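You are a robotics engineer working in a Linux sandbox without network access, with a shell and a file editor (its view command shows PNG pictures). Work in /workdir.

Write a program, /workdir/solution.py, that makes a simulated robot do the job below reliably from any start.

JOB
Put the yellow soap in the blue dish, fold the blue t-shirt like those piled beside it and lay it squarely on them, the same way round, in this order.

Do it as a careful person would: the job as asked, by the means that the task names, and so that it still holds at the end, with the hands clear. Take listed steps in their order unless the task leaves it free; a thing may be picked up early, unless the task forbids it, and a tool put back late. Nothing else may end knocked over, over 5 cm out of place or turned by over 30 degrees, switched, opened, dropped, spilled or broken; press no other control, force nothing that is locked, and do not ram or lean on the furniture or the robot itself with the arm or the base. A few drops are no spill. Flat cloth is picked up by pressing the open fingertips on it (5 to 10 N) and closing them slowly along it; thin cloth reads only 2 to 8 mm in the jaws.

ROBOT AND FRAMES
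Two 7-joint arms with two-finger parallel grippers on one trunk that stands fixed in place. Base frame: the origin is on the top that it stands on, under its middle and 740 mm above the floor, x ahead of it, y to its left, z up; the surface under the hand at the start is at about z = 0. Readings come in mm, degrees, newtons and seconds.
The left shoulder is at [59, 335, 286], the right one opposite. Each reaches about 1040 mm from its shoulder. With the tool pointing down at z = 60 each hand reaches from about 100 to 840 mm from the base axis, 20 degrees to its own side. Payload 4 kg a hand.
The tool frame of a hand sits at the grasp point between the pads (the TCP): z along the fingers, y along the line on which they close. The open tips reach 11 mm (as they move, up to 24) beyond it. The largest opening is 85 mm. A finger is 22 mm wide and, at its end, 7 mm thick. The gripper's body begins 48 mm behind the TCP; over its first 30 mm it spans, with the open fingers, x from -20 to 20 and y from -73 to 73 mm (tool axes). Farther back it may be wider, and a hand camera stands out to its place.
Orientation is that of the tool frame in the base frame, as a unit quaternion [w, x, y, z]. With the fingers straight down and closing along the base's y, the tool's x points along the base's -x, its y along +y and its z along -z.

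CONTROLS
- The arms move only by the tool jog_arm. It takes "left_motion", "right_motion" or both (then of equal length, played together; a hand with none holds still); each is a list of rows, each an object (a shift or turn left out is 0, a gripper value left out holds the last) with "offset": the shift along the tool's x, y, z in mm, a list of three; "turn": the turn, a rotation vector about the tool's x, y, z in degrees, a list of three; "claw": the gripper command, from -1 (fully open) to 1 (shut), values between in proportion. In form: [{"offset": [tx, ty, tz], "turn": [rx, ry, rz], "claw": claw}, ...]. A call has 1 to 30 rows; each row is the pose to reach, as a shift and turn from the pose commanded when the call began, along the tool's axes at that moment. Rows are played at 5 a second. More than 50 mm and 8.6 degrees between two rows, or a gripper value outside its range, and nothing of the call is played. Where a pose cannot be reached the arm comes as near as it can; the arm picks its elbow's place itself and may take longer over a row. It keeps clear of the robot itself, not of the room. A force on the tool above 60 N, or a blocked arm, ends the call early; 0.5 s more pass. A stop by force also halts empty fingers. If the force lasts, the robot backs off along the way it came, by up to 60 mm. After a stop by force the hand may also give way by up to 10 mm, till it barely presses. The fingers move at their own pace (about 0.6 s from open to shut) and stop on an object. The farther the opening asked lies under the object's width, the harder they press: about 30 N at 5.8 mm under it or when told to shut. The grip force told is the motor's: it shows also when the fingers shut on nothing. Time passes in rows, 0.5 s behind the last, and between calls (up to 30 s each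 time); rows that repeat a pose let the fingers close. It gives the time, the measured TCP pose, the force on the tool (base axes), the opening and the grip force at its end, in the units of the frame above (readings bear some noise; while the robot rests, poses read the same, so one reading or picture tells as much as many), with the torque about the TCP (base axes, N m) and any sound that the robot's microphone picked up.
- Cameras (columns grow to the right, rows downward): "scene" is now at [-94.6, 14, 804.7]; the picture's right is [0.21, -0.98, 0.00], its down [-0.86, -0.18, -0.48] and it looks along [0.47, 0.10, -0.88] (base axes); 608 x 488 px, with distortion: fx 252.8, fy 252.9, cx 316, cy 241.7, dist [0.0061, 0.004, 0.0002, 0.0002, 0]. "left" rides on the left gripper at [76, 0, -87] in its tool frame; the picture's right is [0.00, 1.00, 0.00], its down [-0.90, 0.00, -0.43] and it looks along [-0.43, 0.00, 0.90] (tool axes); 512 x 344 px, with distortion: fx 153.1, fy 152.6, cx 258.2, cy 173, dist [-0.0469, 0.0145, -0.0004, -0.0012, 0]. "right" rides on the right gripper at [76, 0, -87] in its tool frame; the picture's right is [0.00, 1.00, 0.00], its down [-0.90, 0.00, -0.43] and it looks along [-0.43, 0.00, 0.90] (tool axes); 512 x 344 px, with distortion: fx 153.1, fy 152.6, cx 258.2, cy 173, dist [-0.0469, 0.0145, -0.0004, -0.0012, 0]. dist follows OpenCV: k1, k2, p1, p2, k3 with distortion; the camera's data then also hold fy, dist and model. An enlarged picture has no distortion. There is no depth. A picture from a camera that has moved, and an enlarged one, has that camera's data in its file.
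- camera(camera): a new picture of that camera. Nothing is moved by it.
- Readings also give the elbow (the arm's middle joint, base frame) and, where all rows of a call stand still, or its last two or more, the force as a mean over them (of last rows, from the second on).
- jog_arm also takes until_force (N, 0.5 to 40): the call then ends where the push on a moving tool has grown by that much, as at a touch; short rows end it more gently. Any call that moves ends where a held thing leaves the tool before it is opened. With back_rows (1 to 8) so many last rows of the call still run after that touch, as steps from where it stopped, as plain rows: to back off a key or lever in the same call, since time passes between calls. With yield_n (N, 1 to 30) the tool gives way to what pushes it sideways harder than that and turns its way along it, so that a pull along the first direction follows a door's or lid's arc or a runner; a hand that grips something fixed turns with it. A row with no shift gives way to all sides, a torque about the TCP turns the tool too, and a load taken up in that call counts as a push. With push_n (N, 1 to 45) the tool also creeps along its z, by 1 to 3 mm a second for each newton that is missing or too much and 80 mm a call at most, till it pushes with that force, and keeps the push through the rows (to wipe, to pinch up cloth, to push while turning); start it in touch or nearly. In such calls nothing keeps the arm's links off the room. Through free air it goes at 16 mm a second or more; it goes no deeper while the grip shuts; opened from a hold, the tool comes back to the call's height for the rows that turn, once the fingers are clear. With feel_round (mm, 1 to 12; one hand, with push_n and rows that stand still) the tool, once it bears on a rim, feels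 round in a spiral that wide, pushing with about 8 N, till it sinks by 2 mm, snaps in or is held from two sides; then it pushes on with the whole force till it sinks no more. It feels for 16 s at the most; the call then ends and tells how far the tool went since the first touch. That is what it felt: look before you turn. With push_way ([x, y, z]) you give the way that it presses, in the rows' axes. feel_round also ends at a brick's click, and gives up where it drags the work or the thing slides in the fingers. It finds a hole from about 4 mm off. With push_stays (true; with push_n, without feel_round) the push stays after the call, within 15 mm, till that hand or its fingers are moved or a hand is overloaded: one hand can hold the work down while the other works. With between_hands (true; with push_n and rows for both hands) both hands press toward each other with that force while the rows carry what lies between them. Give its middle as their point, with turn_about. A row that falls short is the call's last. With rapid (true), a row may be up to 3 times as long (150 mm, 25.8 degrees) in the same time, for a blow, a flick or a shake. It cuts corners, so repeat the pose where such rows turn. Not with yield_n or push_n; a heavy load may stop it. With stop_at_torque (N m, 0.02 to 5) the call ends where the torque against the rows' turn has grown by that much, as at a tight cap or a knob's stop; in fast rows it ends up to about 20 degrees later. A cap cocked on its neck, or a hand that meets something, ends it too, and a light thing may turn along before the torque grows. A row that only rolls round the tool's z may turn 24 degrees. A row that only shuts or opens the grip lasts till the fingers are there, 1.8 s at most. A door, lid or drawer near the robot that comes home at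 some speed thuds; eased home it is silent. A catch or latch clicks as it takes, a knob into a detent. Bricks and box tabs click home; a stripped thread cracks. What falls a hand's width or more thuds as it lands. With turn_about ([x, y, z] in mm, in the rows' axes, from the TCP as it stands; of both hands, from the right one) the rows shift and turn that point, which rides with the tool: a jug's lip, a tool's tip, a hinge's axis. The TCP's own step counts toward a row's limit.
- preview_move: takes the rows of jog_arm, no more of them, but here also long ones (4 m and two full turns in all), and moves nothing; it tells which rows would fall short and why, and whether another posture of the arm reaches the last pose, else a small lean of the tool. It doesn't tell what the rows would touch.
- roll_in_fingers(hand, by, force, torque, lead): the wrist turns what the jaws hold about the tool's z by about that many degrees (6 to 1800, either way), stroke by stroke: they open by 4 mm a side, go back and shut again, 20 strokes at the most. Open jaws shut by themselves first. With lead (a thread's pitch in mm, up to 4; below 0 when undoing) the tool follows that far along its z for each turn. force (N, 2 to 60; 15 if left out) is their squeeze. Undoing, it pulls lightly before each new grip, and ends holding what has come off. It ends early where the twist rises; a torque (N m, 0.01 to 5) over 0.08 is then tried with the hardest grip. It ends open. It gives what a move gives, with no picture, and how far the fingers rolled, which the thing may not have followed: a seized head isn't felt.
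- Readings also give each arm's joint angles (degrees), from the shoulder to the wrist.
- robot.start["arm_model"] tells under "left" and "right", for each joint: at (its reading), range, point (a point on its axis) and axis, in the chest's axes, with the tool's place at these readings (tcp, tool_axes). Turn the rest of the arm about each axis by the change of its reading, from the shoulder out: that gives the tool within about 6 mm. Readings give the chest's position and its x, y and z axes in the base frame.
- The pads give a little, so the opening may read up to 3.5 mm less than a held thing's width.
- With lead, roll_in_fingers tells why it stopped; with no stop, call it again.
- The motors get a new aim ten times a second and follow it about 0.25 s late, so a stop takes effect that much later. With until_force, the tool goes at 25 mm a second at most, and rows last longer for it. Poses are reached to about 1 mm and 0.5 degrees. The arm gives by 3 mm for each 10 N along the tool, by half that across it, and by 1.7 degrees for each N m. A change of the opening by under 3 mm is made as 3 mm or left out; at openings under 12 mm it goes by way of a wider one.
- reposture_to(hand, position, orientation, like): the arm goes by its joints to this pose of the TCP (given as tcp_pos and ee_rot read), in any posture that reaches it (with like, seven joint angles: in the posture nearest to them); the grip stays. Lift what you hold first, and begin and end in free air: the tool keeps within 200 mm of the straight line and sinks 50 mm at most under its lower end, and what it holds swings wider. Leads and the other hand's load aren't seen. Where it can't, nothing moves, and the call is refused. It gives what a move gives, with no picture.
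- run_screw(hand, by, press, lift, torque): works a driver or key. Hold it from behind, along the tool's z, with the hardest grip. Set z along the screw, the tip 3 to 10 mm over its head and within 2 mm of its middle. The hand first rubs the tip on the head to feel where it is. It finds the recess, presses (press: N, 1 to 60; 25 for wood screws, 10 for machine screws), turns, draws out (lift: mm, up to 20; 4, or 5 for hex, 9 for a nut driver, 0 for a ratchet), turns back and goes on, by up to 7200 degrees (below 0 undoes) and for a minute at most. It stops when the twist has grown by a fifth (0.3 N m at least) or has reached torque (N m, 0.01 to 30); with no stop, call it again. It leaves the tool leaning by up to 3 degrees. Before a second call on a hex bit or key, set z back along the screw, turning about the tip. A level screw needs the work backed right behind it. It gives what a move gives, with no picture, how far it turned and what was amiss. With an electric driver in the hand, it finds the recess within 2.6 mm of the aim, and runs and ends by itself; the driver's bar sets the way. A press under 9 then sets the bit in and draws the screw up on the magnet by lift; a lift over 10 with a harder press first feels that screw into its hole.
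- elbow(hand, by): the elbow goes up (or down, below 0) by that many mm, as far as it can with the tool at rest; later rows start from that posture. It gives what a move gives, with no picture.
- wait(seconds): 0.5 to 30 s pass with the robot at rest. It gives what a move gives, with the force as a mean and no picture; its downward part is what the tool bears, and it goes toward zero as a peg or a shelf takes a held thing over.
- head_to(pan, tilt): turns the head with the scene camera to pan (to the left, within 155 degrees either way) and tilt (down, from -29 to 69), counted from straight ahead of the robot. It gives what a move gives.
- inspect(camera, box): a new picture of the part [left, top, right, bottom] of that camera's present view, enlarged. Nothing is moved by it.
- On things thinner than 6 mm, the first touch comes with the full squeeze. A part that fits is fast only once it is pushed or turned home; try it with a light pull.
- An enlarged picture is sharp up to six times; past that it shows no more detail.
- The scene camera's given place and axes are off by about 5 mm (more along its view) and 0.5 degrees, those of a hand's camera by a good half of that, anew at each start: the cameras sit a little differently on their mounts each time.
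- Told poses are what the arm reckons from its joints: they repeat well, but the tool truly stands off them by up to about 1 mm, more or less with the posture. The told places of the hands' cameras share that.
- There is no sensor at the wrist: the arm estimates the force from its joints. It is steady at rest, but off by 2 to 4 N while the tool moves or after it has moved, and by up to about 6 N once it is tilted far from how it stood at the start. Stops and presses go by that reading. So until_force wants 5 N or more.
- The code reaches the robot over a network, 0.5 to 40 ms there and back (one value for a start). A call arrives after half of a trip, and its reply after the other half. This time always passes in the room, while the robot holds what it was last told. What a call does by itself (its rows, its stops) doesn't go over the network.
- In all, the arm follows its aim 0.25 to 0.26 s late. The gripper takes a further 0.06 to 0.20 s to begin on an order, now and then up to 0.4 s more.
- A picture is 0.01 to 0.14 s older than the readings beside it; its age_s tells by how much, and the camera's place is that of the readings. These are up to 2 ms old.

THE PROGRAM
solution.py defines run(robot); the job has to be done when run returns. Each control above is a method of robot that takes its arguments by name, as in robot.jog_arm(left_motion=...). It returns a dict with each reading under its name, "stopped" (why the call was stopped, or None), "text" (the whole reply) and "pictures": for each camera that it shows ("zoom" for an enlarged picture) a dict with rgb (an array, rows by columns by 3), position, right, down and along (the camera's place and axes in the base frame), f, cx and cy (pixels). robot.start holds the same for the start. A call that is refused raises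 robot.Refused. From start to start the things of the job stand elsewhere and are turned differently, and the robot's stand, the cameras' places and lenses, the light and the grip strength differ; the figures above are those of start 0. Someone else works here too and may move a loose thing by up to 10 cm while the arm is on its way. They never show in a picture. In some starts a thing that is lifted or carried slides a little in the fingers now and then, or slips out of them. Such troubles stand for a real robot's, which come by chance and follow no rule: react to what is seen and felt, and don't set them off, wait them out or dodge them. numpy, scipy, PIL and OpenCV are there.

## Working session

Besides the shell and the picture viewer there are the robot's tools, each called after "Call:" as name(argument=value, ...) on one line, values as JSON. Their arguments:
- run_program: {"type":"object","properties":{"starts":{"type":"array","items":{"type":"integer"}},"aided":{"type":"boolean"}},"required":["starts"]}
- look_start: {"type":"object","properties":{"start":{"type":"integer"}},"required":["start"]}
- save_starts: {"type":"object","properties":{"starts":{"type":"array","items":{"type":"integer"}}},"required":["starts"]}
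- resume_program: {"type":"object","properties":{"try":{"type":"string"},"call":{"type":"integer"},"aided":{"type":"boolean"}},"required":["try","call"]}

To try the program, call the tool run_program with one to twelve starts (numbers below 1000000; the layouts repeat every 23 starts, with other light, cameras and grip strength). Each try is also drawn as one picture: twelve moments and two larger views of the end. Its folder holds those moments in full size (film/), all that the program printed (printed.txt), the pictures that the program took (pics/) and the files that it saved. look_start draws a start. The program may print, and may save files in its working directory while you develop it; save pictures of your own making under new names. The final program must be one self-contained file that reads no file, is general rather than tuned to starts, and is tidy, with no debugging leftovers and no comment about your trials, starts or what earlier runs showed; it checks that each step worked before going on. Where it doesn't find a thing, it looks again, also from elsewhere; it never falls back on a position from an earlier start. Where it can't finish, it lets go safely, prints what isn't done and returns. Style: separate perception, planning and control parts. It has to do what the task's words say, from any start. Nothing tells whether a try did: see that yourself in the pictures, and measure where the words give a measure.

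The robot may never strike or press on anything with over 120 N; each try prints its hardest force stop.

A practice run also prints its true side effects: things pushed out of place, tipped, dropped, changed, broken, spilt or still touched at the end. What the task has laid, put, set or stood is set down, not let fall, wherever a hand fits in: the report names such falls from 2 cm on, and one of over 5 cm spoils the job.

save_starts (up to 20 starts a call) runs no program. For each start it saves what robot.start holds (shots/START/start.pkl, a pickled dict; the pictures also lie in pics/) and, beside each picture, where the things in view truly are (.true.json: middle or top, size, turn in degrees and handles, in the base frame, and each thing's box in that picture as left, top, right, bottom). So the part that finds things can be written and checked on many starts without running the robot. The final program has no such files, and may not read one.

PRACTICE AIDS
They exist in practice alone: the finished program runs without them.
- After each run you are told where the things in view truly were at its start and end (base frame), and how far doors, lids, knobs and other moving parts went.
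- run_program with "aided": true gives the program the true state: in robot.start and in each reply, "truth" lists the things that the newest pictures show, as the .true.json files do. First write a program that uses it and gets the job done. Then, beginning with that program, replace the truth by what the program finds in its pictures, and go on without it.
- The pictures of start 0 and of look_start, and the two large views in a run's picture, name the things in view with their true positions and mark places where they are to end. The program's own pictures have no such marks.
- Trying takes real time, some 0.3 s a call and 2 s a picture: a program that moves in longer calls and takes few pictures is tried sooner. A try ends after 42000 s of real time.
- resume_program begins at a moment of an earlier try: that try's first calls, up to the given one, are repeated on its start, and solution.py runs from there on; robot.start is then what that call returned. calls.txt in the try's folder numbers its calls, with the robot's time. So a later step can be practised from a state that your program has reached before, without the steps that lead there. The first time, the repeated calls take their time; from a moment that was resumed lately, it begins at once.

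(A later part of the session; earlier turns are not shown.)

Call:
run_program(starts=[12,13,14,15,16,17,18,19], aided=true)

```text
start 12: the program crashed; ended at 88 s after 63 calls; force stops 0; side effects: none; picture: runs/011_start12/film.png
truly, at the start (base frame, mm): yellow soap middle [507.0, 430.0, 15.0], turned 118.0 degrees; stain soap dish top [495.0, 570.0, 4.0], turned 90.0 degrees; blue t-shirt middle [301.0, 69.0, 2.0], its own corners (two of the hem, then the upper outer ends) [[547.0, 269.0, 2.0], [573.0, -94.0, 3.0], [193.0, -213.0, 3.0], [155.0, 334.0, 3.0]], the middle of its top edge [78.0, 54.0, 2.0], 100% lying open; blue dish middle [495.0, 570.0, 11.0], turned 90.0 degrees; folded red t-shirt middle [243.0, 542.0, 31.0], turned 67.0 degrees; folded white t-shirt middle [248.0, 545.0, 10.0], turned 65.0 degrees
truly, at the end (base frame, mm): yellow soap middle [432.0, 415.0, 15.0], turned 118.0 degrees; stain soap dish top [495.0, 570.0, 4.0], turned 90.0 degrees; blue t-shirt middle [301.0, 69.0, 2.0], its own corners (two of the hem, then the upper outer ends) [[547.0, 269.0, 2.0], [573.0, -94.0, 3.0], [193.0, -213.0, 3.0], [155.0, 334.0, 3.0]], the middle of its top edge [78.0, 54.0, 2.0], 100% lying open; folded red t-shirt middle [243.0, 542.0, 31.0], turned 67.0 degrees; folded white t-shirt middle [248.0, 545.0, 10.0], turned 65.0 degrees; blue dish middle [495.0, 570.0, 11.0], turned 90.0 degrees
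Traceback (most recent call last):
  File "solution.py", line 1115, in run
    job.put_soap_in_dish()
    ~~~~~~~~~~~~~~~~~~~~^^
  File "solution.py", line 983, in put_soap_in_dish
    raise Failure('the soap did not come to lie in the dish')
<run_path>.Failure: the soap did not come to lie in the dish

start 13: the program ran to its end; ended at 135 s after 60 calls; force stops 0; side effects: none; picture: runs/011_start13/film.png
truly, at the start (base frame, mm): yellow soap middle [497.0, 340.0, 15.0], turned 123.0 degrees; stain soap dish top [495.0, 570.0, 4.0], turned 90.0 degrees; blue t-shirt middle [301.0, 69.0, 2.0], its own corners (two of the hem, then the upper outer ends) [[547.0, 270.0, 2.0], [573.0, -94.0, 3.0], [194.0, -213.0, 3.0], [155.0, 334.0, 3.0]], the middle of its top edge [78.0, 54.0, 2.0], 100% lying open; blue dish middle [495.0, 570.0, 11.0], turned 90.0 degrees; folded red t-shirt middle [252.0, 561.0, 31.0], turned 60.0 degrees; folded white t-shirt middle [258.0, 563.0, 10.0], turned 57.0 degrees
truly, at the end (base frame, mm): yellow soap middle [493.0, 571.0, 19.0], turned -180.0 degrees; stain soap dish top [495.0, 570.0, 4.0], turned 90.0 degrees; blue t-shirt middle [301.0, 69.0, 2.0], its own corners (two of the hem, then the upper outer ends) [[547.0, 270.0, 2.0], [573.0, -94.0, 3.0], [194.0, -213.0, 3.0], [155.0, 334.0, 3.0]], the middle of its top edge [78.0, 54.0, 2.0], 100% lying open; folded red t-shirt middle [252.0, 561.0, 31.0], turned 60.0 degrees; folded white t-shirt middle [258.0, 563.0, 10.0], turned 57.0 degrees

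start 14: the program crashed; ended at 139 s after 59 calls; force stops 0; side effects: none; picture: runs/011_start14/film.png
truly, at the start (base frame, mm): yellow soap middle [470.0, 434.0, 15.0], turned 75.0 degrees; stain soap dish top [495.0, 570.0, 4.0], turned 90.0 degrees; blue t-shirt middle [301.0, 69.0, 2.0], its own corners (two of the hem, then the upper outer ends) [[547.0, 269.0, 2.0], [573.0, -94.0, 3.0], [193.0, -213.0, 3.0], [155.0, 334.0, 3.0]], the middle of its top edge [78.0, 54.0, 2.0], 100% lying open; blue dish middle [495.0, 570.0, 11.0], turned 90.0 degrees; folded red t-shirt middle [220.0, 522.0, 31.0], turned 105.0 degrees; folded white t-shirt middle [217.0, 524.0, 10.0], turned 102.0 degrees
truly, at the end (base frame, mm): yellow soap middle [493.0, 573.0, 19.0], turned 180.0 degrees; stain soap dish top [495.0, 570.0, 4.0], turned 90.0 degrees; blue t-shirt middle [301.0, 69.0, 2.0], its own corners (two of the hem, then the upper outer ends) [[547.0, 269.0, 2.0], [573.0, -94.0, 3.0], [193.0, -213.0, 3.0], [155.0, 334.0, 3.0]], the middle of its top edge [78.0, 54.0, 2.0], 100% lying open; folded red t-shirt middle [220.0, 522.0, 31.0], turned 105.0 degrees; blue dish middle [495.0, 570.0, 11.0], turned 90.0 degrees; folded white t-shirt middle [217.0, 524.0, 10.0], turned 102.0 degrees
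Traceback (most recent call last):
  File "solution.py", line 1115, in run
    job.put_soap_in_dish()
    ~~~~~~~~~~~~~~~~~~~~^^
  File "solution.py", line 973, in put_soap_in_dish
    dish = self.locate('dish', find_dish, DISH_TOP, 210, dish_spot)
  File "solution.py", line 1105, in locate
    s = _locate(self, name, *a, **k); b = s.box
  File "solution.py", line 944, in locate
    raise Failure(f'the {name} was not found')
<run_path>.Failure: the dish was not found

start 15: the program ran to its end; ended at 86 s after 39 calls; force stops 0; side effects: none; picture: runs/011_start15/film.png
truly, at the start (base frame, mm): yellow soap middle [362.0, 315.0, 15.0], turned 124.0 degrees; stain soap dish top [495.0, 570.0, 4.0], turned 90.0 degrees; blue t-shirt middle [301.0, 69.0, 2.0], its own corners (two of the hem, then the upper outer ends) [[547.0, 269.0, 2.0], [573.0, -94.0, 3.0], [193.0, -213.0, 3.0], [155.0, 334.0, 3.0]], the middle of its top edge [78.0, 54.0, 2.0], 100% lying open; blue dish middle [495.0, 570.0, 11.0], turned 90.0 degrees; folded red t-shirt middle [268.0, 560.0, 31.0], turned 70.0 degrees; folded white t-shirt middle [272.0, 565.0, 10.0], turned 67.0 degrees
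truly, at the end (base frame, mm): yellow soap middle [492.0, 572.0, 19.0], turned -180.0 degrees; stain soap dish top [495.0, 570.0, 4.0], turned 90.0 degrees; blue t-shirt middle [301.0, 69.0, 2.0], its own corners (two of the hem, then the upper outer ends) [[547.0, 269.0, 2.0], [573.0, -94.0, 3.0], [193.0, -213.0, 3.0], [155.0, 334.0, 3.0]], the middle of its top edge [78.0, 54.0, 2.0], 100% lying open; folded red t-shirt middle [268.0, 560.0, 31.0], turned 70.0 degrees; folded white t-shirt middle [272.0, 565.0, 10.0], turned 67.0 degrees

start 16: the program crashed; ended at 139 s after 59 calls; force stops 0; side effects: none; picture: runs/011_start16/film.png
truly, at the start (base frame, mm): yellow soap middle [478.0, 393.0, 15.0], turned 86.0 degrees; stain soap dish top [495.0, 570.0, 4.0], turned 90.0 degrees; blue t-shirt middle [301.0, 69.0, 2.0], its own corners (two of the hem, then the upper outer ends) [[547.0, 269.0, 2.0], [573.0, -94.0, 3.0], [193.0, -213.0, 3.0], [155.0, 334.0, 3.0]], the middle of its top edge [78.0, 54.0, 2.0], 100% lying open; blue dish middle [495.0, 570.0, 11.0], turned 90.0 degrees; folded red t-shirt middle [227.0, 518.0, 31.0], turned 84.0 degrees; folded white t-shirt middle [230.0, 531.0, 10.0], turned 81.0 degrees
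truly, at the end (base frame, mm): yellow soap middle [492.0, 568.0, 19.0], turned 180.0 degrees; stain soap dish top [495.0, 570.0, 4.0], turned 90.0 degrees; blue t-shirt middle [301.0, 69.0, 2.0], its own corners (two of the hem, then the upper outer ends) [[547.0, 269.0, 2.0], [573.0, -94.0, 3.0], [193.0, -213.0, 3.0], [155.0, 334.0, 3.0]], the middle of its top edge [78.0, 54.0, 2.0], 100% lying open; folded red t-shirt middle [227.0, 518.0, 31.0], turned 84.0 degrees; blue dish middle [495.0, 570.0, 11.0], turned 90.0 degrees; folded white t-shirt middle [230.0, 531.0, 10.0], turned 81.0 degrees
Traceback (most recent call last):
  File "solution.py", line 1115, in run
    job.put_soap_in_dish()
    ~~~~~~~~~~~~~~~~~~~~^^
  File "solution.py", line 973, in put_soap_in_dish
    dish = self.locate('dish', find_dish, DISH_TOP, 210, dish_spot)
  File "solution.py", line 1105, in locate
    s = _locate(self, name, *a, **k); b = s.box
  File "solution.py", line 944, in locate
    raise Failure(f'the {name} was not found')
<run_path>.Failure: the dish was not found

start 17: the program crashed; ended at 140 s after 58 calls; force stops 0; side effects: none; picture: runs/011_start17/film.png
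truly, at the start (base frame, mm): yellow soap middle [522.0, 422.0, 15.0], turned 103.0 degrees; stain soap dish top [495.0, 570.0, 4.0], turned 90.0 degrees; blue t-shirt middle [301.0, 69.0, 2.0], its own corners (two of the hem, then the upper outer ends) [[547.0, 269.0, 2.0], [573.0, -94.0, 3.0], [193.0, -213.0, 3.0], [155.0, 334.0, 3.0]], the middle of its top edge [78.0, 54.0, 2.0], 100% lying open; blue dish middle [495.0, 570.0, 11.0], turned 90.0 degrees; folded red t-shirt middle [247.0, 552.0, 31.0], turned 113.0 degrees; folded white t-shirt middle [244.0, 558.0, 10.0], turned 111.0 degrees
truly, at the end (base frame, mm): yellow soap middle [497.0, 571.0, 19.0], turned -180.0 degrees; stain soap dish top [495.0, 570.0, 4.0], turned 90.0 degrees; blue t-shirt middle [301.0, 69.0, 2.0], its own corners (two of the hem, then the upper outer ends) [[547.0, 269.0, 2.0], [573.0, -94.0, 3.0], [193.0, -213.0, 3.0], [155.0, 334.0, 3.0]], the middle of its top edge [78.0, 54.0, 2.0], 100% lying open; folded red t-shirt middle [247.0, 552.0, 31.0], turned 113.0 degrees; blue dish middle [495.0, 570.0, 11.0], turned 90.0 degrees; folded white t-shirt middle [244.0, 558.0, 10.0], turned 111.0 degrees
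Traceback (most recent call last):
  File "solution.py", line 1115, in run
    job.put_soap_in_dish()
    ~~~~~~~~~~~~~~~~~~~~^^
  File "solution.py", line 973, in put_soap_in_dish
    dish = self.locate('dish', find_dish, DISH_TOP, 210, dish_spot)
  File "solution.py", line 1105, in locate
    s = _locate(self, name, *a, **k); b = s.box
  File "solution.py", line 944, in locate
    raise Failure(f'the {name} was not found')
<run_path>.Failure: the dish was not found

start 18: the program ran to its end; ended at 90 s after 43 calls; force stops 0; side effects: none; picture: runs/011_start18/film.png
truly, at the start (base frame, mm): yellow soap middle [520.0, 395.0, 15.0], turned 102.0 degrees; stain soap dish top [495.0, 570.0, 4.0], turned 90.0 degrees; blue t-shirt middle [301.0, 69.0, 2.0], its own corners (two of the hem, then the upper outer ends) [[547.0, 270.0, 2.0], [573.0, -94.0, 3.0], [194.0, -213.0, 3.0], [155.0, 334.0, 3.0]], the middle of its top edge [78.0, 54.0, 2.0], 100% lying open; blue dish middle [495.0, 570.0, 11.0], turned 90.0 degrees; folded red t-shirt middle [238.0, 541.0, 31.0], turned 101.0 degrees; folded white t-shirt middle [235.0, 543.0, 10.0], turned 99.0 degrees
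truly, at the end (base frame, mm): yellow soap middle [493.0, 570.0, 19.0], turned -180.0 degrees; stain soap dish top [495.0, 570.0, 4.0], turned 90.0 degrees; blue t-shirt middle [301.0, 69.0, 2.0], its own corners (two of the hem, then the upper outer ends) [[547.0, 270.0, 2.0], [573.0, -94.0, 3.0], [194.0, -213.0, 3.0], [155.0, 334.0, 3.0]], the middle of its top edge [78.0, 54.0, 2.0], 100% lying open; folded red t-shirt middle [238.0, 541.0, 31.0], turned 101.0 degrees; folded white t-shirt middle [235.0, 543.0, 10.0], turned 99.0 degrees

start 19: the program ran to its end; ended at 91 s after 42 calls; force stops 0; side effects: none; picture: runs/011_start19/film.png
truly, at the start (base frame, mm): yellow soap middle [530.0, 360.0, 15.0], turned 65.0 degrees; stain soap dish top [495.0, 570.0, 4.0], turned 90.0 degrees; blue t-shirt middle [301.0, 69.0, 2.0], its own corners (two of the hem, then the upper outer ends) [[547.0, 270.0, 2.0], [573.0, -94.0, 3.0], [194.0, -213.0, 3.0], [155.0, 334.0, 3.0]], the middle of its top edge [78.0, 54.0, 2.0], 100% lying open; blue dish middle [495.0, 570.0, 11.0], turned 90.0 degrees; folded red t-shirt middle [248.0, 544.0, 31.0], turned 105.0 degrees; folded white t-shirt middle [246.0, 546.0, 10.0], turned 103.0 degrees
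truly, at the end (base frame, mm): yellow soap middle [494.0, 568.0, 19.0], turned -180.0 degrees; stain soap dish top [495.0, 570.0, 4.0], turned 90.0 degrees; blue t-shirt middle [301.0, 69.0, 2.0], its own corners (two of the hem, then the upper outer ends) [[547.0, 270.0, 2.0], [573.0, -94.0, 3.0], [194.0, -213.0, 3.0], [155.0, 334.0, 3.0]], the middle of its top edge [78.0, 54.0, 2.0], 100% lying open; folded red t-shirt middle [248.0, 544.0, 31.0], turned 105.0 degrees; folded white t-shirt middle [246.0, 546.0, 10.0], turned 103.0 degrees
```

```bash
cd /workdir; wc -l src/*.py solution.py; cut -c1-170 runs/011_start12/log.txt | sed -n '1,34p'; echo; cut -c1-170 runs/011_start13/log.txt | sed -n '12,48p'; ls runs/011_start12/pics | head -30
```

```text
   132 src/a_geometry.py
   260 src/b_perception.py
   177 src/c_arms.py
   163 src/d_plans.py
   163 src/e_control.py
   185 src/f_job.py
  1118 solution.py
  2198 total
1 jog t=5.6 real=18 L[308, 454, 413] F[0, 0, 0] w=85.3 g=0.1 
2 rep t=11.9 real=37 L[308, 453, 412] F[0, -1, -1] w=85.3 g=0.0 
3 jog t=16.6 real=52 R[454, -235, 243] F[1, 1, 3] w=85.3 g=0.1 
4 jog t=21.1 real=64 R[392, -430, 234] F[0, 2, 1] w=85.3 g=0.1 
5 rep t=25.9 real=77 R[392, -431, 233] F[-2, 0, 1] w=85.3 g=0.0 
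7 jog t=28.3 real=84 L[213, 510, 294] F[1, 0, 2] w=85.3 g=0.0 
SEEN pile [241, 542] [-24, 235, 212] truth {'centre': [243, 542, 31], 'size': [215, 244, 21], 'yaw': 67, 'tilt': 0, 'foot_top_z': [21, 41]}
9 jog t=31.1 real=95 L[284, 521, 169] F[1, 0, -1] w=0.0 g=30.4 
10 rep t=33.6 real=105 L[285, 523, 170] F[0, 1, 2] w=0.0 g=30.4 
11 jog t=34.5 real=110 L[284, 522, 109] F[1, 0, 1] w=0.0 g=30.6 
12 jog t=37.7 real=127 L[285, 523, 65] F[0, 0, 1] w=0.0 g=30.3 until_force stopped in row 13 (left hand): the force on the tool changed by as much as was asked; the comma
13 jog t=38.7 real=133 L[284, 522, 120] F[0, 0, 1] w=0.0 g=30.3 
14 jog t=41.2 real=143 L[446, 544, 141] F[0, 0, 1] w=85.3 g=0.1 
SEEN dish [493, 570] [90, 126, 94] truth {'centre': [495, 570, 11], 'size': [120, 90, 22], 'yaw': 90, 'tilt': 0, 'foot_top_z': [0, 22]}
16 jog t=43.3 real=150 L[450, 421, 139] F[0, 1, 1] w=85.3 g=0.2 
17 rep t=44.8 real=155 L[450, 420, 139] F[1, 0, 1] w=85.3 g=0.1 
SEEN soap [506, 432] [27, 77, 47] truth {'centre': [507, 430, 15], 'size': [45, 75, 30], 'yaw': 118, 'tilt': 0, 'foot_top_z': [0, 30]}
19 jog t=46.6 real=163 L[454, 405, 123] F[0, 0, 0] w=85.3 g=0.1 
20 jog t=47.5 real=167 L[451, 402, 88] F[-1, 0, 1] w=85.3 g=0.1 
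22 jog t=48.3 real=171 L[451, 403, 121] F[-1, 0, 0] w=85.3 g=0.0 
23 jog t=50.5 real=178 L[442, 542, 140] F[0, 0, 1] w=85.3 g=0.2 
SEEN dish [493, 570] [90, 124, 94] truth {'centre': [495, 570, 11], 'size': [120, 90, 22], 'yaw': 90, 'tilt': 0, 'foot_top_z': [0, 22]}
25 jog t=52.5 real=187 L[450, 419, 139] F[0, 0, 0] w=85.3 g=0.1 
27 jog t=54.1 real=194 L[377, 405, 153] F[0, 0, 0] w=85.3 g=0.0 
SEEN soap [431, 416] [28, 77, 46] truth {'centre': [432, 415, 15], 'size': [45, 75, 30], 'yaw': 118, 'tilt': 0, 'foot_top_z': [0, 30]}
29 jog t=55.9 real=201 L[378, 389, 122] F[0, 1, 1] w=85.3 g=0.0 
30 jog t=56.9 real=204 L[376, 387, 88] F[0, 0, 1] w=85.3 g=0.0 
32 jog t=57.6 real=207 L[376, 387, 121] F[1, 1, 0] w=85.3 g=0.0 
33 jog t=59.8 real=213 L[442, 543, 140] F[0, 0, 1] w=85.3 g=0.1 
SEEN dish [493, 570] [90, 126, 94] truth {'centre': [495, 570, 11], 'size': [120, 90, 22], 'yaw': 90, 'tilt': 0, 'foot_top_z': [0, 22]}
35 jog t=61.8 real=219 L[374, 402, 139] F[0, 1, 0] w=85.3 g=0.0 
SEEN soap [431, 416] [29, 77, 46] truth {'centre': [432, 415, 15], 'size': [45, 75, 30], 'yaw': 118, 'tilt': 0, 'foot_top_z': [0, 30]}
37 jog t=63.6 real=224 L[379, 388, 123] F[1, 0, 1] w=85.3 g=0.0 
38 jog t=64.6 real=227 L[376, 386, 88] F[0, 1, 0] w=85.3 g=0.0 

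15 rep t=52.6 real=155 R[307, -454, 413] F[1, 0, 1] w=85.2 g=0.1 
17 jog t=54.8 real=163 R[392, -430, 233] F[1, 0, 0] w=85.2 g=0.1 
18 rep t=57.1 real=168 R[392, -431, 233] F[1, 1, 1] w=85.2 g=0.1 
19 jog t=60.6 real=176 L[165, 606, 412] F[2, 0, -1] w=85.2 g=0.0 
20 rep t=64.2 real=185 L[167, 606, 413] F[1, 1, -2] w=85.2 g=0.1 
22 jog t=66.2 real=191 L[219, 526, 293] F[0, 0, -2] w=85.2 g=0.1 
23 rep t=67.9 real=196 L[219, 525, 293] F[0, 1, -1] w=85.2 g=0.1 
SEEN pile [250, 560] [-31, 231, 207] truth {'centre': [252, 561, 31], 'size': [215, 244, 21], 'yaw': 60, 'tilt': 0, 'foot_top_z': [21, 41]}
25 jog t=70.7 real=205 L[289, 535, 170] F[1, -1, 0] w=0.0 g=30.1 
26 rep t=75.9 real=223 L[289, 536, 169] F[2, -1, -2] w=0.0 g=30.2 
27 jog t=77.0 real=228 L[288, 535, 109] F[1, 1, -1] w=0.0 g=30.2 
28 jog t=80.1 real=240 L[289, 536, 65] F[1, 0, -2] w=0.0 g=29.8 until_force stopped in row 13 (left hand): the force on the tool changed by as much as was asked; the comm
29 jog t=81.1 real=246 L[289, 536, 120] F[1, 0, -1] w=0.0 g=29.9 
30 jog t=83.6 real=253 L[439, 541, 141] F[1, 1, 0] w=84.8 g=0.2 
31 rep t=86.4 real=261 L[438, 542, 141] F[1, 1, -1] w=84.8 g=0.0 
SEEN dish [492, 569] [90, 120, 90] truth {'centre': [495, 570, 11], 'size': [120, 90, 22], 'yaw': 90, 'tilt': 0, 'foot_top_z': [0, 22]}
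33 jog t=88.9 real=270 L[430, 345, 139] F[0, 0, -1] w=84.8 g=0.2 
SEEN soap [494, 340] [32, 74, 45] truth {'centre': [497, 340, 15], 'size': [45, 75, 30], 'yaw': 123, 'tilt': 0, 'foot_top_z': [0, 30]}
35 jog t=91.2 real=276 L[445, 308, 124] F[-1, 0, 0] w=84.8 g=0.1 
36 jog t=92.2 real=279 L[442, 307, 87] F[0, 1, -1] w=84.8 g=0.1 
38 jog t=93.3 real=284 L[495, 338, 66] F[1, -1, -2] w=70.0 g=0.1 
39 jog t=95.4 real=289 L[494, 339, 34] F[0, 0, -1] w=70.0 g=0.0 until_force 
40 jog t=96.8 real=293 L[494, 339, 34] F[0, 0, -1] w=45.2 g=37.7 
41 jog t=99.5 real=303 L[492, 487, 67] F[0, 0, -3] w=45.2 g=37.3 
43 jog t=101.1 real=312 L[492, 569, 52] F[1, 0, -3] w=45.2 g=37.3 
44 jog t=103.4 real=321 L[492, 569, 38] F[1, -1, -2] w=45.2 g=37.7 until_force stopped in row 9 (left hand): the force on the tool changed by as much as was asked; the co
45 jog t=104.5 real=325 L[492, 569, 38] F[1, -1, -2] w=55.2 g=0.1 
46 jog t=105.4 real=327 L[492, 569, 120] F[0, 0, -3] w=55.2 g=0.1 
47 jog t=108.7 real=336 L[442, 541, 142] F[1, 1, -2] w=85.2 g=0.0 
SEEN dish [492, 568] [90, 122, 90] truth {'centre': [495, 570, 11], 'size': [120, 90, 22], 'yaw': 90, 'tilt': 0, 'foot_top_z': [0, 22]}
Box(origin=array([249.96377944, 560.09668036,   0.        ]), yaw=-31.514868973735346, length=np.float64(230.48346804690533), width=np.float64(206.29261973127427), top=np
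49 jog t=111.2 real=343 L[391, 431, 232] F[0, 0, -2] w=85.2 g=0.1 
50 jog t=115.1 real=353 R[344, -74, 456] F[0, -1, 2] w=85.2 g=0.0 
51 rep t=116.8 real=358 R[344, -73, 456] F[1, -1, 1] w=85.2 g=0.0 
53 jog t=118.8 real=364 R[297, 63, 494] F[0, -1, 2] w=85.2 g=0.0 
54 rep t=120.3 real=368 R[297, 63, 493] F[1, 0, -2] w=85.2 g=0.1 
SEEN blue t-shirt [318, 63] [0, 514, 556] truth {'centre': [301, 69, 2], 'corners': [[155, 334, 3], [194, -213, 3], [573, -94, 3], [547, 270, 2]], 'top_z': 7, 'own_corner
000_left.json
000_left.png
000_right.json
000_right.png
000_scene.json
000_scene.png
009_left.json
009_left.png
012_left.json
012_left.png
021_left.json
021_left.png
025_left.json
025_left.png
028_left.json
028_left.png
032_left.json
032_left.png
034_left.json
034_left.png
036_left.json
036_left.png
040_left.json
040_left.png
043_left.json
043_left.png
046_left.json
046_left.png
049_left.json
049_left.png
```

```bash
cd /workdir; ls; ls src dev runs | head -120; wc -l src/*.py; cat src/build.sh
```

```text
dev
pics
runs
shots
solution.py
src
start0
dev:
collect.py
e1.py
e2.py
e3.py
e4.py
e5.py
fake.py
fake2.py
feas.py
feas2.py
fold0.py
fold1.py
kin.py
last.sh
lib0.py
log.py
m.png
m1.png
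mont.py
o_soap.py
ortho.py
pshow.py
ptest.py
scenes0.png
scenes1.png
sol_e5.py
stats.py
t1.py
top.py
views.py
vm.py

runs:
002_start1
003_start0
004_start0
005_start0
006_start0
006_start1
006_start2
006_start3
007_start0
007_start1
007_start10
007_start11
007_start2
007_start3
007_start4
007_start5
007_start6
007_start7
007_start8
007_start9
008_start2
009_start6
010_start0
010_start1
010_start10
010_start11
010_start2
010_start3
010_start4
010_start5
010_start6
010_start7
010_start8
010_start9
011_start12
011_start13
011_start14
011_start15
011_start16
011_start17
011_start18
011_start19

src:
a_geometry.py
b_perception.py
build.sh
c_arms.py
d_plans.py
e_control.py
f_job.py
  132 src/a_geometry.py
  260 src/b_perception.py
  177 src/c_arms.py
  163 src/d_plans.py
  163 src/e_control.py
  185 src/f_job.py
 1080 total
#!/bin/sh
# build.sh [overlay]: solution.py from the parts, with a practice overlay if given
cd /workdir; cat src/a_geometry.py src/b_perception.py src/c_arms.py src/d_plans.py src/e_control.py src/f_job.py $@ > solution.py
```

```bash
cd /workdir; cat src/a_geometry.py src/b_perception.py
```

```text
"""Put the soap in the dish, fold the t-shirt and lay it on the pile.

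The parts, in order: geometry, perception, planning, control, and the steps of the job.
Lengths are in mm and angles in degrees, in the base frame; the table top is z = 0.
"""
import itertools
import math
from dataclasses import dataclass, replace

import cv2
import numpy as np
from scipy.spatial.transform import Rotation

HANDS = ('left', 'right')
SIDE = {'left': 1, 'right': -1}
OTHER = {'left': 'right', 'right': 'left'}
FULL_OPENING = 85.0


class Failure(Exception):
    """A step of the job cannot be done."""


# ======================================================================== geometry

UP = np.array([0.0, 0.0, 1.0])


def flat(point):
    return np.array([point[0], point[1], 0.0])


def unit(vector):
    return np.asarray(vector, float) / np.linalg.norm(vector)


def heading(angle):
    return np.array([math.cos(math.radians(angle)), math.sin(math.radians(angle)), 0.0])


def azimuth(vector):
    return math.degrees(math.atan2(vector[1], vector[0]))


def wrap(angle, period=360.0):
    return (angle + period / 2) % period - period / 2


def turn(axis, angle):
    return Rotation.from_rotvec(np.asarray(axis, float) * angle, degrees=True)


@dataclass
class Frame:
    """Axes on the table: u runs along the yaw and v to the left of it."""
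    origin: np.ndarray
    yaw: float

    @property
    def along(self):
        return heading(self.yaw)

    @property
    def across(self):
        return heading(self.yaw + 90)

    def point(self, u, v, z=0.0):
        return flat(self.origin) + u * self.along + v * self.across + z * UP

    def local(self, points):
        return (np.asarray(points)[..., :2] - self.origin[:2]) @ np.array([self.along[:2], self.across[:2]]).T


@dataclass
class Box(Frame):
    """A rectangle about the origin, with the height of its top."""
    length: float = 0.0
    width: float = 0.0
    top: float = 0.0

    def corners(self):
        return np.array([self.point(a * self.length / 2, b * self.width / 2)
                         for a, b in ((1, 1), (1, -1), (-1, -1), (-1, 1))])

    def outside(self, points):
        """How far the points lie outside the rectangle; negative inside it."""
        return (np.abs(self.local(points)) - [self.length / 2, self.width / 2]).max(axis=-1)

    def facing(self, yaw):
        """The same rectangle, its axis reversed if that brings it nearer to this yaw."""
        return replace(self, yaw=yaw + wrap(self.yaw - yaw, 180))


@dataclass
class Pose:
    """A pose of the TCP, with the opening to ask for (None keeps the last)."""
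    position: np.ndarray
    rotation: Rotation
    opening: float = None

    def shifted(self, shift, opening=None):
        return Pose(self.position + shift, self.rotation, self.opening if opening is None else opening)

    def flipped(self):
        """The same grip with the two fingers exchanged."""
        return replace(self, rotation=self.rotation * turn(UP, 180))


def fingertip_pose(tip, closing, opening, pointing=-UP):
    """The pose that has the middle of the fingertips at `tip`, closing along `closing`."""
    x = unit(np.cross(closing, pointing))
    rotation = Rotation.from_matrix(np.array([x, np.cross(pointing, x), pointing]).T)
    beyond_tcp = 24.3 - 13.3 * (opening / FULL_OPENING) ** 2.2
    return Pose(tip - beyond_tcp * pointing, rotation, opening)


def in_steps(starts, paths, step, step_turn=8.0):
    """Cut the hands' paths (equally many poses each) into rows that are played together."""
    rows = {hand: [] for hand in paths}
    now = dict(starts)
    for goals in zip(*paths.values()):
        legs = {hand: (goal, goal.position - now[hand].position,
                       (now[hand].rotation.inv() * goal.rotation).as_rotvec(degrees=True))
                for hand, goal in zip(paths, goals)}
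        count = max(1, *(math.ceil(max(np.linalg.norm(shift) / step, np.linalg.norm(twist) / step_turn))
                         for _, shift, twist in legs.values()))
        for hand, (goal, shift, twist) in legs.items():
            rows[hand] += [Pose(now[hand].position + shift * k / count,
                                now[hand].rotation * turn(twist, k / count), goal.opening)
                           for k in range(1, count + 1)]
            now[hand] = goal
    return rows


# ======================================================================== perception

CELL = 2.0
ABOVE_FINGERS = 0.12
SOAP_TOP, DISH_TOP, PACKET_TOP, PILE_GUESS, PILE_EDGE = 26.0, 18.0, 20.0, 40.0, 10.0


def disc(radius):
    size = 2 * round(radius / CELL) + 1
    return cv2.getStructuringElement(cv2.MORPH_ELLIPSE, (size, size))


def grow(mask, radius):
    return cv2.dilate(mask.astype(np.uint8), disc(radius)) > 0


def drop_thin(mask, radius):
    return cv2.morphologyEx(mask.astype(np.uint8), cv2.MORPH_OPEN, disc(radius)) > 0


@dataclass
class Patch:
    """A connected part of a top view: its cells, its outline on the table, and whether all of it is in view."""
    mask: np.ndarray
    outline: np.ndarray
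    whole: bool

    @property
    def area(self):
        return self.mask.sum() * CELL ** 2

    def box(self, top=0.0):
        """The smallest rectangle round it, with the long side as its axis."""
        centre, (length, width), yaw = cv2.minAreaRect(self.outline.astype(np.float32))
        if length < width:
            length, width, yaw = width, length, yaw + 90
        return Box(flat(centre), yaw, length + CELL, width + CELL, top)


@dataclass
class Sighting:
    box: Box
    patch: Patch
    view: 'TopView'


class TopView:
    """A hand camera's picture, laid on a level plane, without the robot's own parts."""

    def __init__(self, picture, balls, height, reach=560.0):
        self.picture, self.balls, self.height = picture, balls, height
        camera = np.asarray(picture['position'], float)
        self.corner = camera[:2] - reach
        steps = np.arange(0, 2 * reach, CELL)
        self.cells = np.stack(np.meshgrid(steps, steps), axis=-1) + self.corner
        rays = np.dstack([self.cells, np.full(self.cells.shape[:2], height)]) - camera
        depth = np.maximum(rays @ picture['along'], 1.0)
        x, y = rays @ picture['right'] / depth, rays @ picture['down'] / depth
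        k1, k2, p1, p2, k3 = picture['dist']
        r2 = x * x + y * y
        radial = 1 + r2 * (k1 + r2 * (k2 + r2 * k3))
        column = picture['cx'] + picture['f'] * (x * radial + 2 * p1 * x * y + p2 * (r2 + 2 * x * x))
        row = picture['cy'] + picture['fy'] * (y * radial + p1 * (r2 + 2 * y * y) + 2 * p2 * x * y)
        seen = ((r2 < 4) & (y < ABOVE_FINGERS) & (row >= 0) & (column >= 0)
                & (column <= picture['rgb'].shape[1] - 1)).astype(np.uint8)
        for ball, radius in balls:
            if ball[2] < camera[2] - 2 * radius:
                scale = (camera[2] - height) / (camera[2] - ball[2])
                centre = (camera[:2] + (ball - camera)[:2] * scale - self.corner) / CELL
                cv2.circle(seen, tuple(round(c) for c in centre), round(radius * scale / CELL), 0, -1)
        self.seen = cv2.copyMakeBorder(seen[1:-1, 1:-1], 1, 1, 1, 1, cv2.BORDER_CONSTANT, value=0) > 0
        smooth = cv2.GaussianBlur(picture['rgb'].astype(np.float32), (0, 0), 0.7) + 4
        self.red, self.green, self.blue = cv2.split(cv2.remap(
            smooth, column.astype(np.float32), row.astype(np.float32), cv2.INTER_LINEAR, borderMode=cv2.BORDER_REPLICATE))
        self.greenness, self.blueness = np.log(self.green / self.red), np.log(self.blue / self.red)

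    def at(self, height):
        return TopView(self.picture, self.balls, height)

    def patches(self, mask, least_area):
        """The connected parts of the mask with their holes filled, the largest first."""
        contours, _ = cv2.findContours((mask & self.seen).astype(np.uint8), cv2.RETR_EXTERNAL, cv2.CHAIN_APPROX_NONE)
        unseen, found = grow(~self.seen, 4), []
        for contour in sorted(contours, key=cv2.contourArea, reverse=True):
            if cv2.contourArea(contour) * CELL ** 2 >= least_area:
                filled = cv2.drawContours(np.zeros(mask.shape, np.uint8), [contour], -1, 1, -1) > 0
                found.append(Patch(filled, contour[:, 0] * CELL + self.corner, not (filled & unseen).any()))
        return found

    def sharpen(self, patch, feature, margin=8.0):
        """Move the outline to where the feature is halfway between the patch and its surroundings."""
        near = grow(patch.mask, margin)
        around = grow(near, 10) & ~near & self.seen
        if not around.any():
            return patch
        level = (np.median(feature[patch.mask]) + np.median(feature[around])) / 2
        core = ~grow(~patch.mask, margin)
        return (self.patches(drop_thin(core | near & (feature > level), 2), patch.area / 3) or [patch])[0]


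def fit_box(patch, yaw, top=0.0):
    """The rectangle along whose sides most of the outline runs, starting from about this yaw."""
    points = patch.outline
    for _ in range(4):
        frame = Frame(flat(points.mean(axis=0)), yaw)
        local = frame.local(points)
        low, high = np.percentile(local, [4, 96], axis=0)
        middle, half = (low + high) / 2, (high - low) / 2
        sides, slopes, weights = np.zeros((2, 2)), [], []
        for axis, end in itertools.product((0, 1), (0, 1)):
            run, level = local[:, 1 - axis] - middle[1 - axis], local[:, axis]
            on_side = (np.abs(run) < 0.8 * half[1 - axis]) & ((level > middle[axis]) == end)
            run, level = run[on_side], level[on_side]
            slope, sides[axis, end] = fit_line(run, level)
            slopes.append(slope if axis else -slope)
            weights.append(half[1 - axis] ** 2 / (2 + np.std(level - slope * run) ** 2))
        yaw += math.degrees(np.average(slopes, weights=weights))
    return Box(frame.point(*sides.mean(axis=1)), frame.yaw, *(sides[:, 1] - sides[:, 0] + CELL), top)


def fit_line(x, y):
    """Slope and intercept of a line that outliers hardly move."""
    weights = np.ones(len(x))
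    for _ in range(8):
        slope, intercept = np.polyfit(x, y, 1, w=weights)
        weights = 1 / np.sqrt(np.maximum(np.abs(y - slope * x - intercept), 1.0))
    return slope, intercept


def red_patches(view):
    return view.patches(drop_thin(view.blueness - 2 * view.greenness > 0.14, 4), 12000)


def find_pile(view):
    """The pile's top shirt; its axis runs from the collar to the folded edge, next to which the print lies."""
    for patch in red_patches(view):
        hull = cv2.convexHull(np.argwhere(patch.mask)[:, ::-1].astype(np.int32))
        filled = cv2.fillConvexPoly(np.zeros(patch.mask.shape, np.uint8), hull, 1) > 0
        patch = view.patches(filled, 0)[0]
        box = patch.box()
        if not (130 < box.width and box.length < 330 and patch.area > 0.7 * box.length * box.width):
            continue
        print_cells = view.cells[drop_thin(filled & (view.blueness - 2 * view.greenness < -0.03), 8)]
        if len(print_cells) * CELL ** 2 > 1200:
            to_print = azimuth(print_cells.mean(axis=0) - box.origin[:2])
            return Sighting(fit_box(patch, to_print + wrap(box.yaw - to_print, 90), view.height), patch, view)
    return None


def find_dish(view):
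    for patch in view.patches(drop_thin((view.blueness > 0.4) & (view.greenness > 0.2) & (view.blue > 40), 2), 1500):
        box = patch.box()
        if 55 < box.width and box.length < 190:
            patch = view.sharpen(patch, view.blue - view.red)
            return Sighting(patch.box(view.height), patch, view)
    return None


def find_soap(view):
    """The pale yellow bar; a print on a shirt is not it, and a shine in the dish only if there is nothing else."""
    pale = (view.greenness > -0.19) & (view.blueness < 0.02) & (view.green > np.median(view.green[view.seen]))
    shirts = [patch.box() for patch in red_patches(view) if patch.area < 90000]
    bars = []
    for patch in view.patches(drop_thin(pale, 10), 1500):
        patch = view.sharpen(patch, view.green + view.red - np.maximum(4 * (view.blue - view.red), 0), 4)
        box = patch.box(view.height)
        if (25 < box.width < 70 and 50 < box.length < 110 and patch.area > 0.75 * box.length * box.width
                and all(shirt.outside(box.origin) > 0 for shirt in shirts)):
            bars.append(Sighting(box, patch, view))
    return min(bars, key=lambda bar: np.median(view.blueness[bar.patch.mask]), default=None)


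def soap_lies_in(dish):
    """Whether the bar shows inside the sighted dish, clear of its rim."""
    soap = find_soap(dish.view.at(SOAP_TOP))
    return soap is not None and dish.box.outside(soap.patch.outline).max() < -2


def dish_is_at(view, dish):
    """Whether as much of the dish as is in view lies where it is expected."""
    free = view.seen & ~grow((view.greenness > -0.19) & (view.blueness < 0.2), 4)
    expected, blue = free & (dish.outside(view.cells) < 0), free & (view.blueness > 0.2) & (view.greenness > 0.1)
    blue &= dish.outside(view.cells) < 25
    return expected.sum() * CELL ** 2 > 2500 and (expected & blue).sum() > 0.78 * (expected | blue).sum()


def cloth_patch(view):
    """The light blue cloth."""
    bluish = (view.greenness > -0.04) & (view.blueness > -0.04) & (view.greenness < 0.32) & view.seen
    if not bluish.any():
        return None
    bright = view.green > 0.4 * np.percentile(view.green[bluish], 80)
    patches = [patch for patch in view.patches(drop_thin(bluish & bright, 4), 15000)
               if np.median(view.blueness[patch.mask]) > 0.0]
    return view.sharpen(patches[0], np.where(bright, view.blue - view.red, -255), 6) if patches else None


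def find_cloth(view):
    patch = cloth_patch(view)
    if patch is None:
        return None
    low, high = patch.outline.min(axis=0), patch.outline.max(axis=0)
    return Sighting(Box(flat((low + high) / 2), 0.0, *(high - low)), patch, view)


@dataclass
class Wing:
    """One side of the shirt while it lies open: where it can be gripped, and the way out across each edge."""
    hem_corner: np.ndarray
    outward: np.ndarray
    cuff_corner: np.ndarray
    along_cuff: np.ndarray


def mirror_axis(patch):
    """The yaw from the collar to the hem of a shirt that lies open."""
    points = patch.outline[::6] - patch.outline[::6].mean(axis=0)

    def mismatch(yaw):
        local = Frame(np.zeros(3), yaw).local(points)
        local[:, 1] -= (local[:, 1].min() + local[:, 1].max()) / 2
        return np.linalg.norm(local[:, None] - local * [1, -1], axis=-1).min(axis=1).mean()

    yaw = min(np.arange(0.0, 180, 3), key=mismatch)
    local = Frame(np.zeros(3), yaw).local(points)
    sleeves = local[[local[:, 1].argmin(), local[:, 1].argmax()], 0].mean()
    return wrap(yaw + (180 if sleeves > (local[:, 0].min() + local[:, 0].max()) / 2 else 0))


def side_edge(outline, frame, side):
    """The straight edge on this side (1 is left) of the body's lower half: a point on it near the hem, and its yaw."""
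    u, v = frame.local(outline).T
    hem = np.percentile(u, 95)
    lower = (u < hem - 30) & (u > hem - 0.5 * (hem - u.min()))
    on_edge = lower & (side * (v - v[lower].mean()) > 0)
    slope, level = fit_line(u[on_edge] - hem, v[on_edge])
    return Frame(frame.point(hem, level + side * CELL / 2), frame.yaw + math.degrees(math.atan(slope)))


def end_of(outline, frame, v, end=1):
    """The u at which the cloth ends ahead (or behind, with end = -1) on the line v."""
    local = frame.local(outline)
    nearest = np.abs(local[:, 1] - v)
    levels = end * local[nearest < nearest.min() + 10, 0]
    return end * (np.median(levels[levels > levels.max() - 20]) + CELL / 2)


def find_wing(outline, yaw, side):
    edge = side_edge(outline, Frame(np.zeros(3), yaw), side)
    local = edge.local(outline)
    tip = local[np.argmax(side * local[:, 1])]
    distance = np.linalg.norm(local - tip, axis=1)
    cuff = local[(distance > 20) & (distance < 85) & (local[:, 0] > tip[0] + 10)]
    if side * tip[1] < 40 or len(cuff) < 10:
        return None
    slope, level = fit_line(cuff[:, 0] - tip[0], cuff[:, 1])
    return Wing(edge.point(end_of(outline, edge, -side * 25), 0), side * edge.across,
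                edge.point(tip[0], level + side * CELL / 2), unit(edge.along + slope * edge.across))
```

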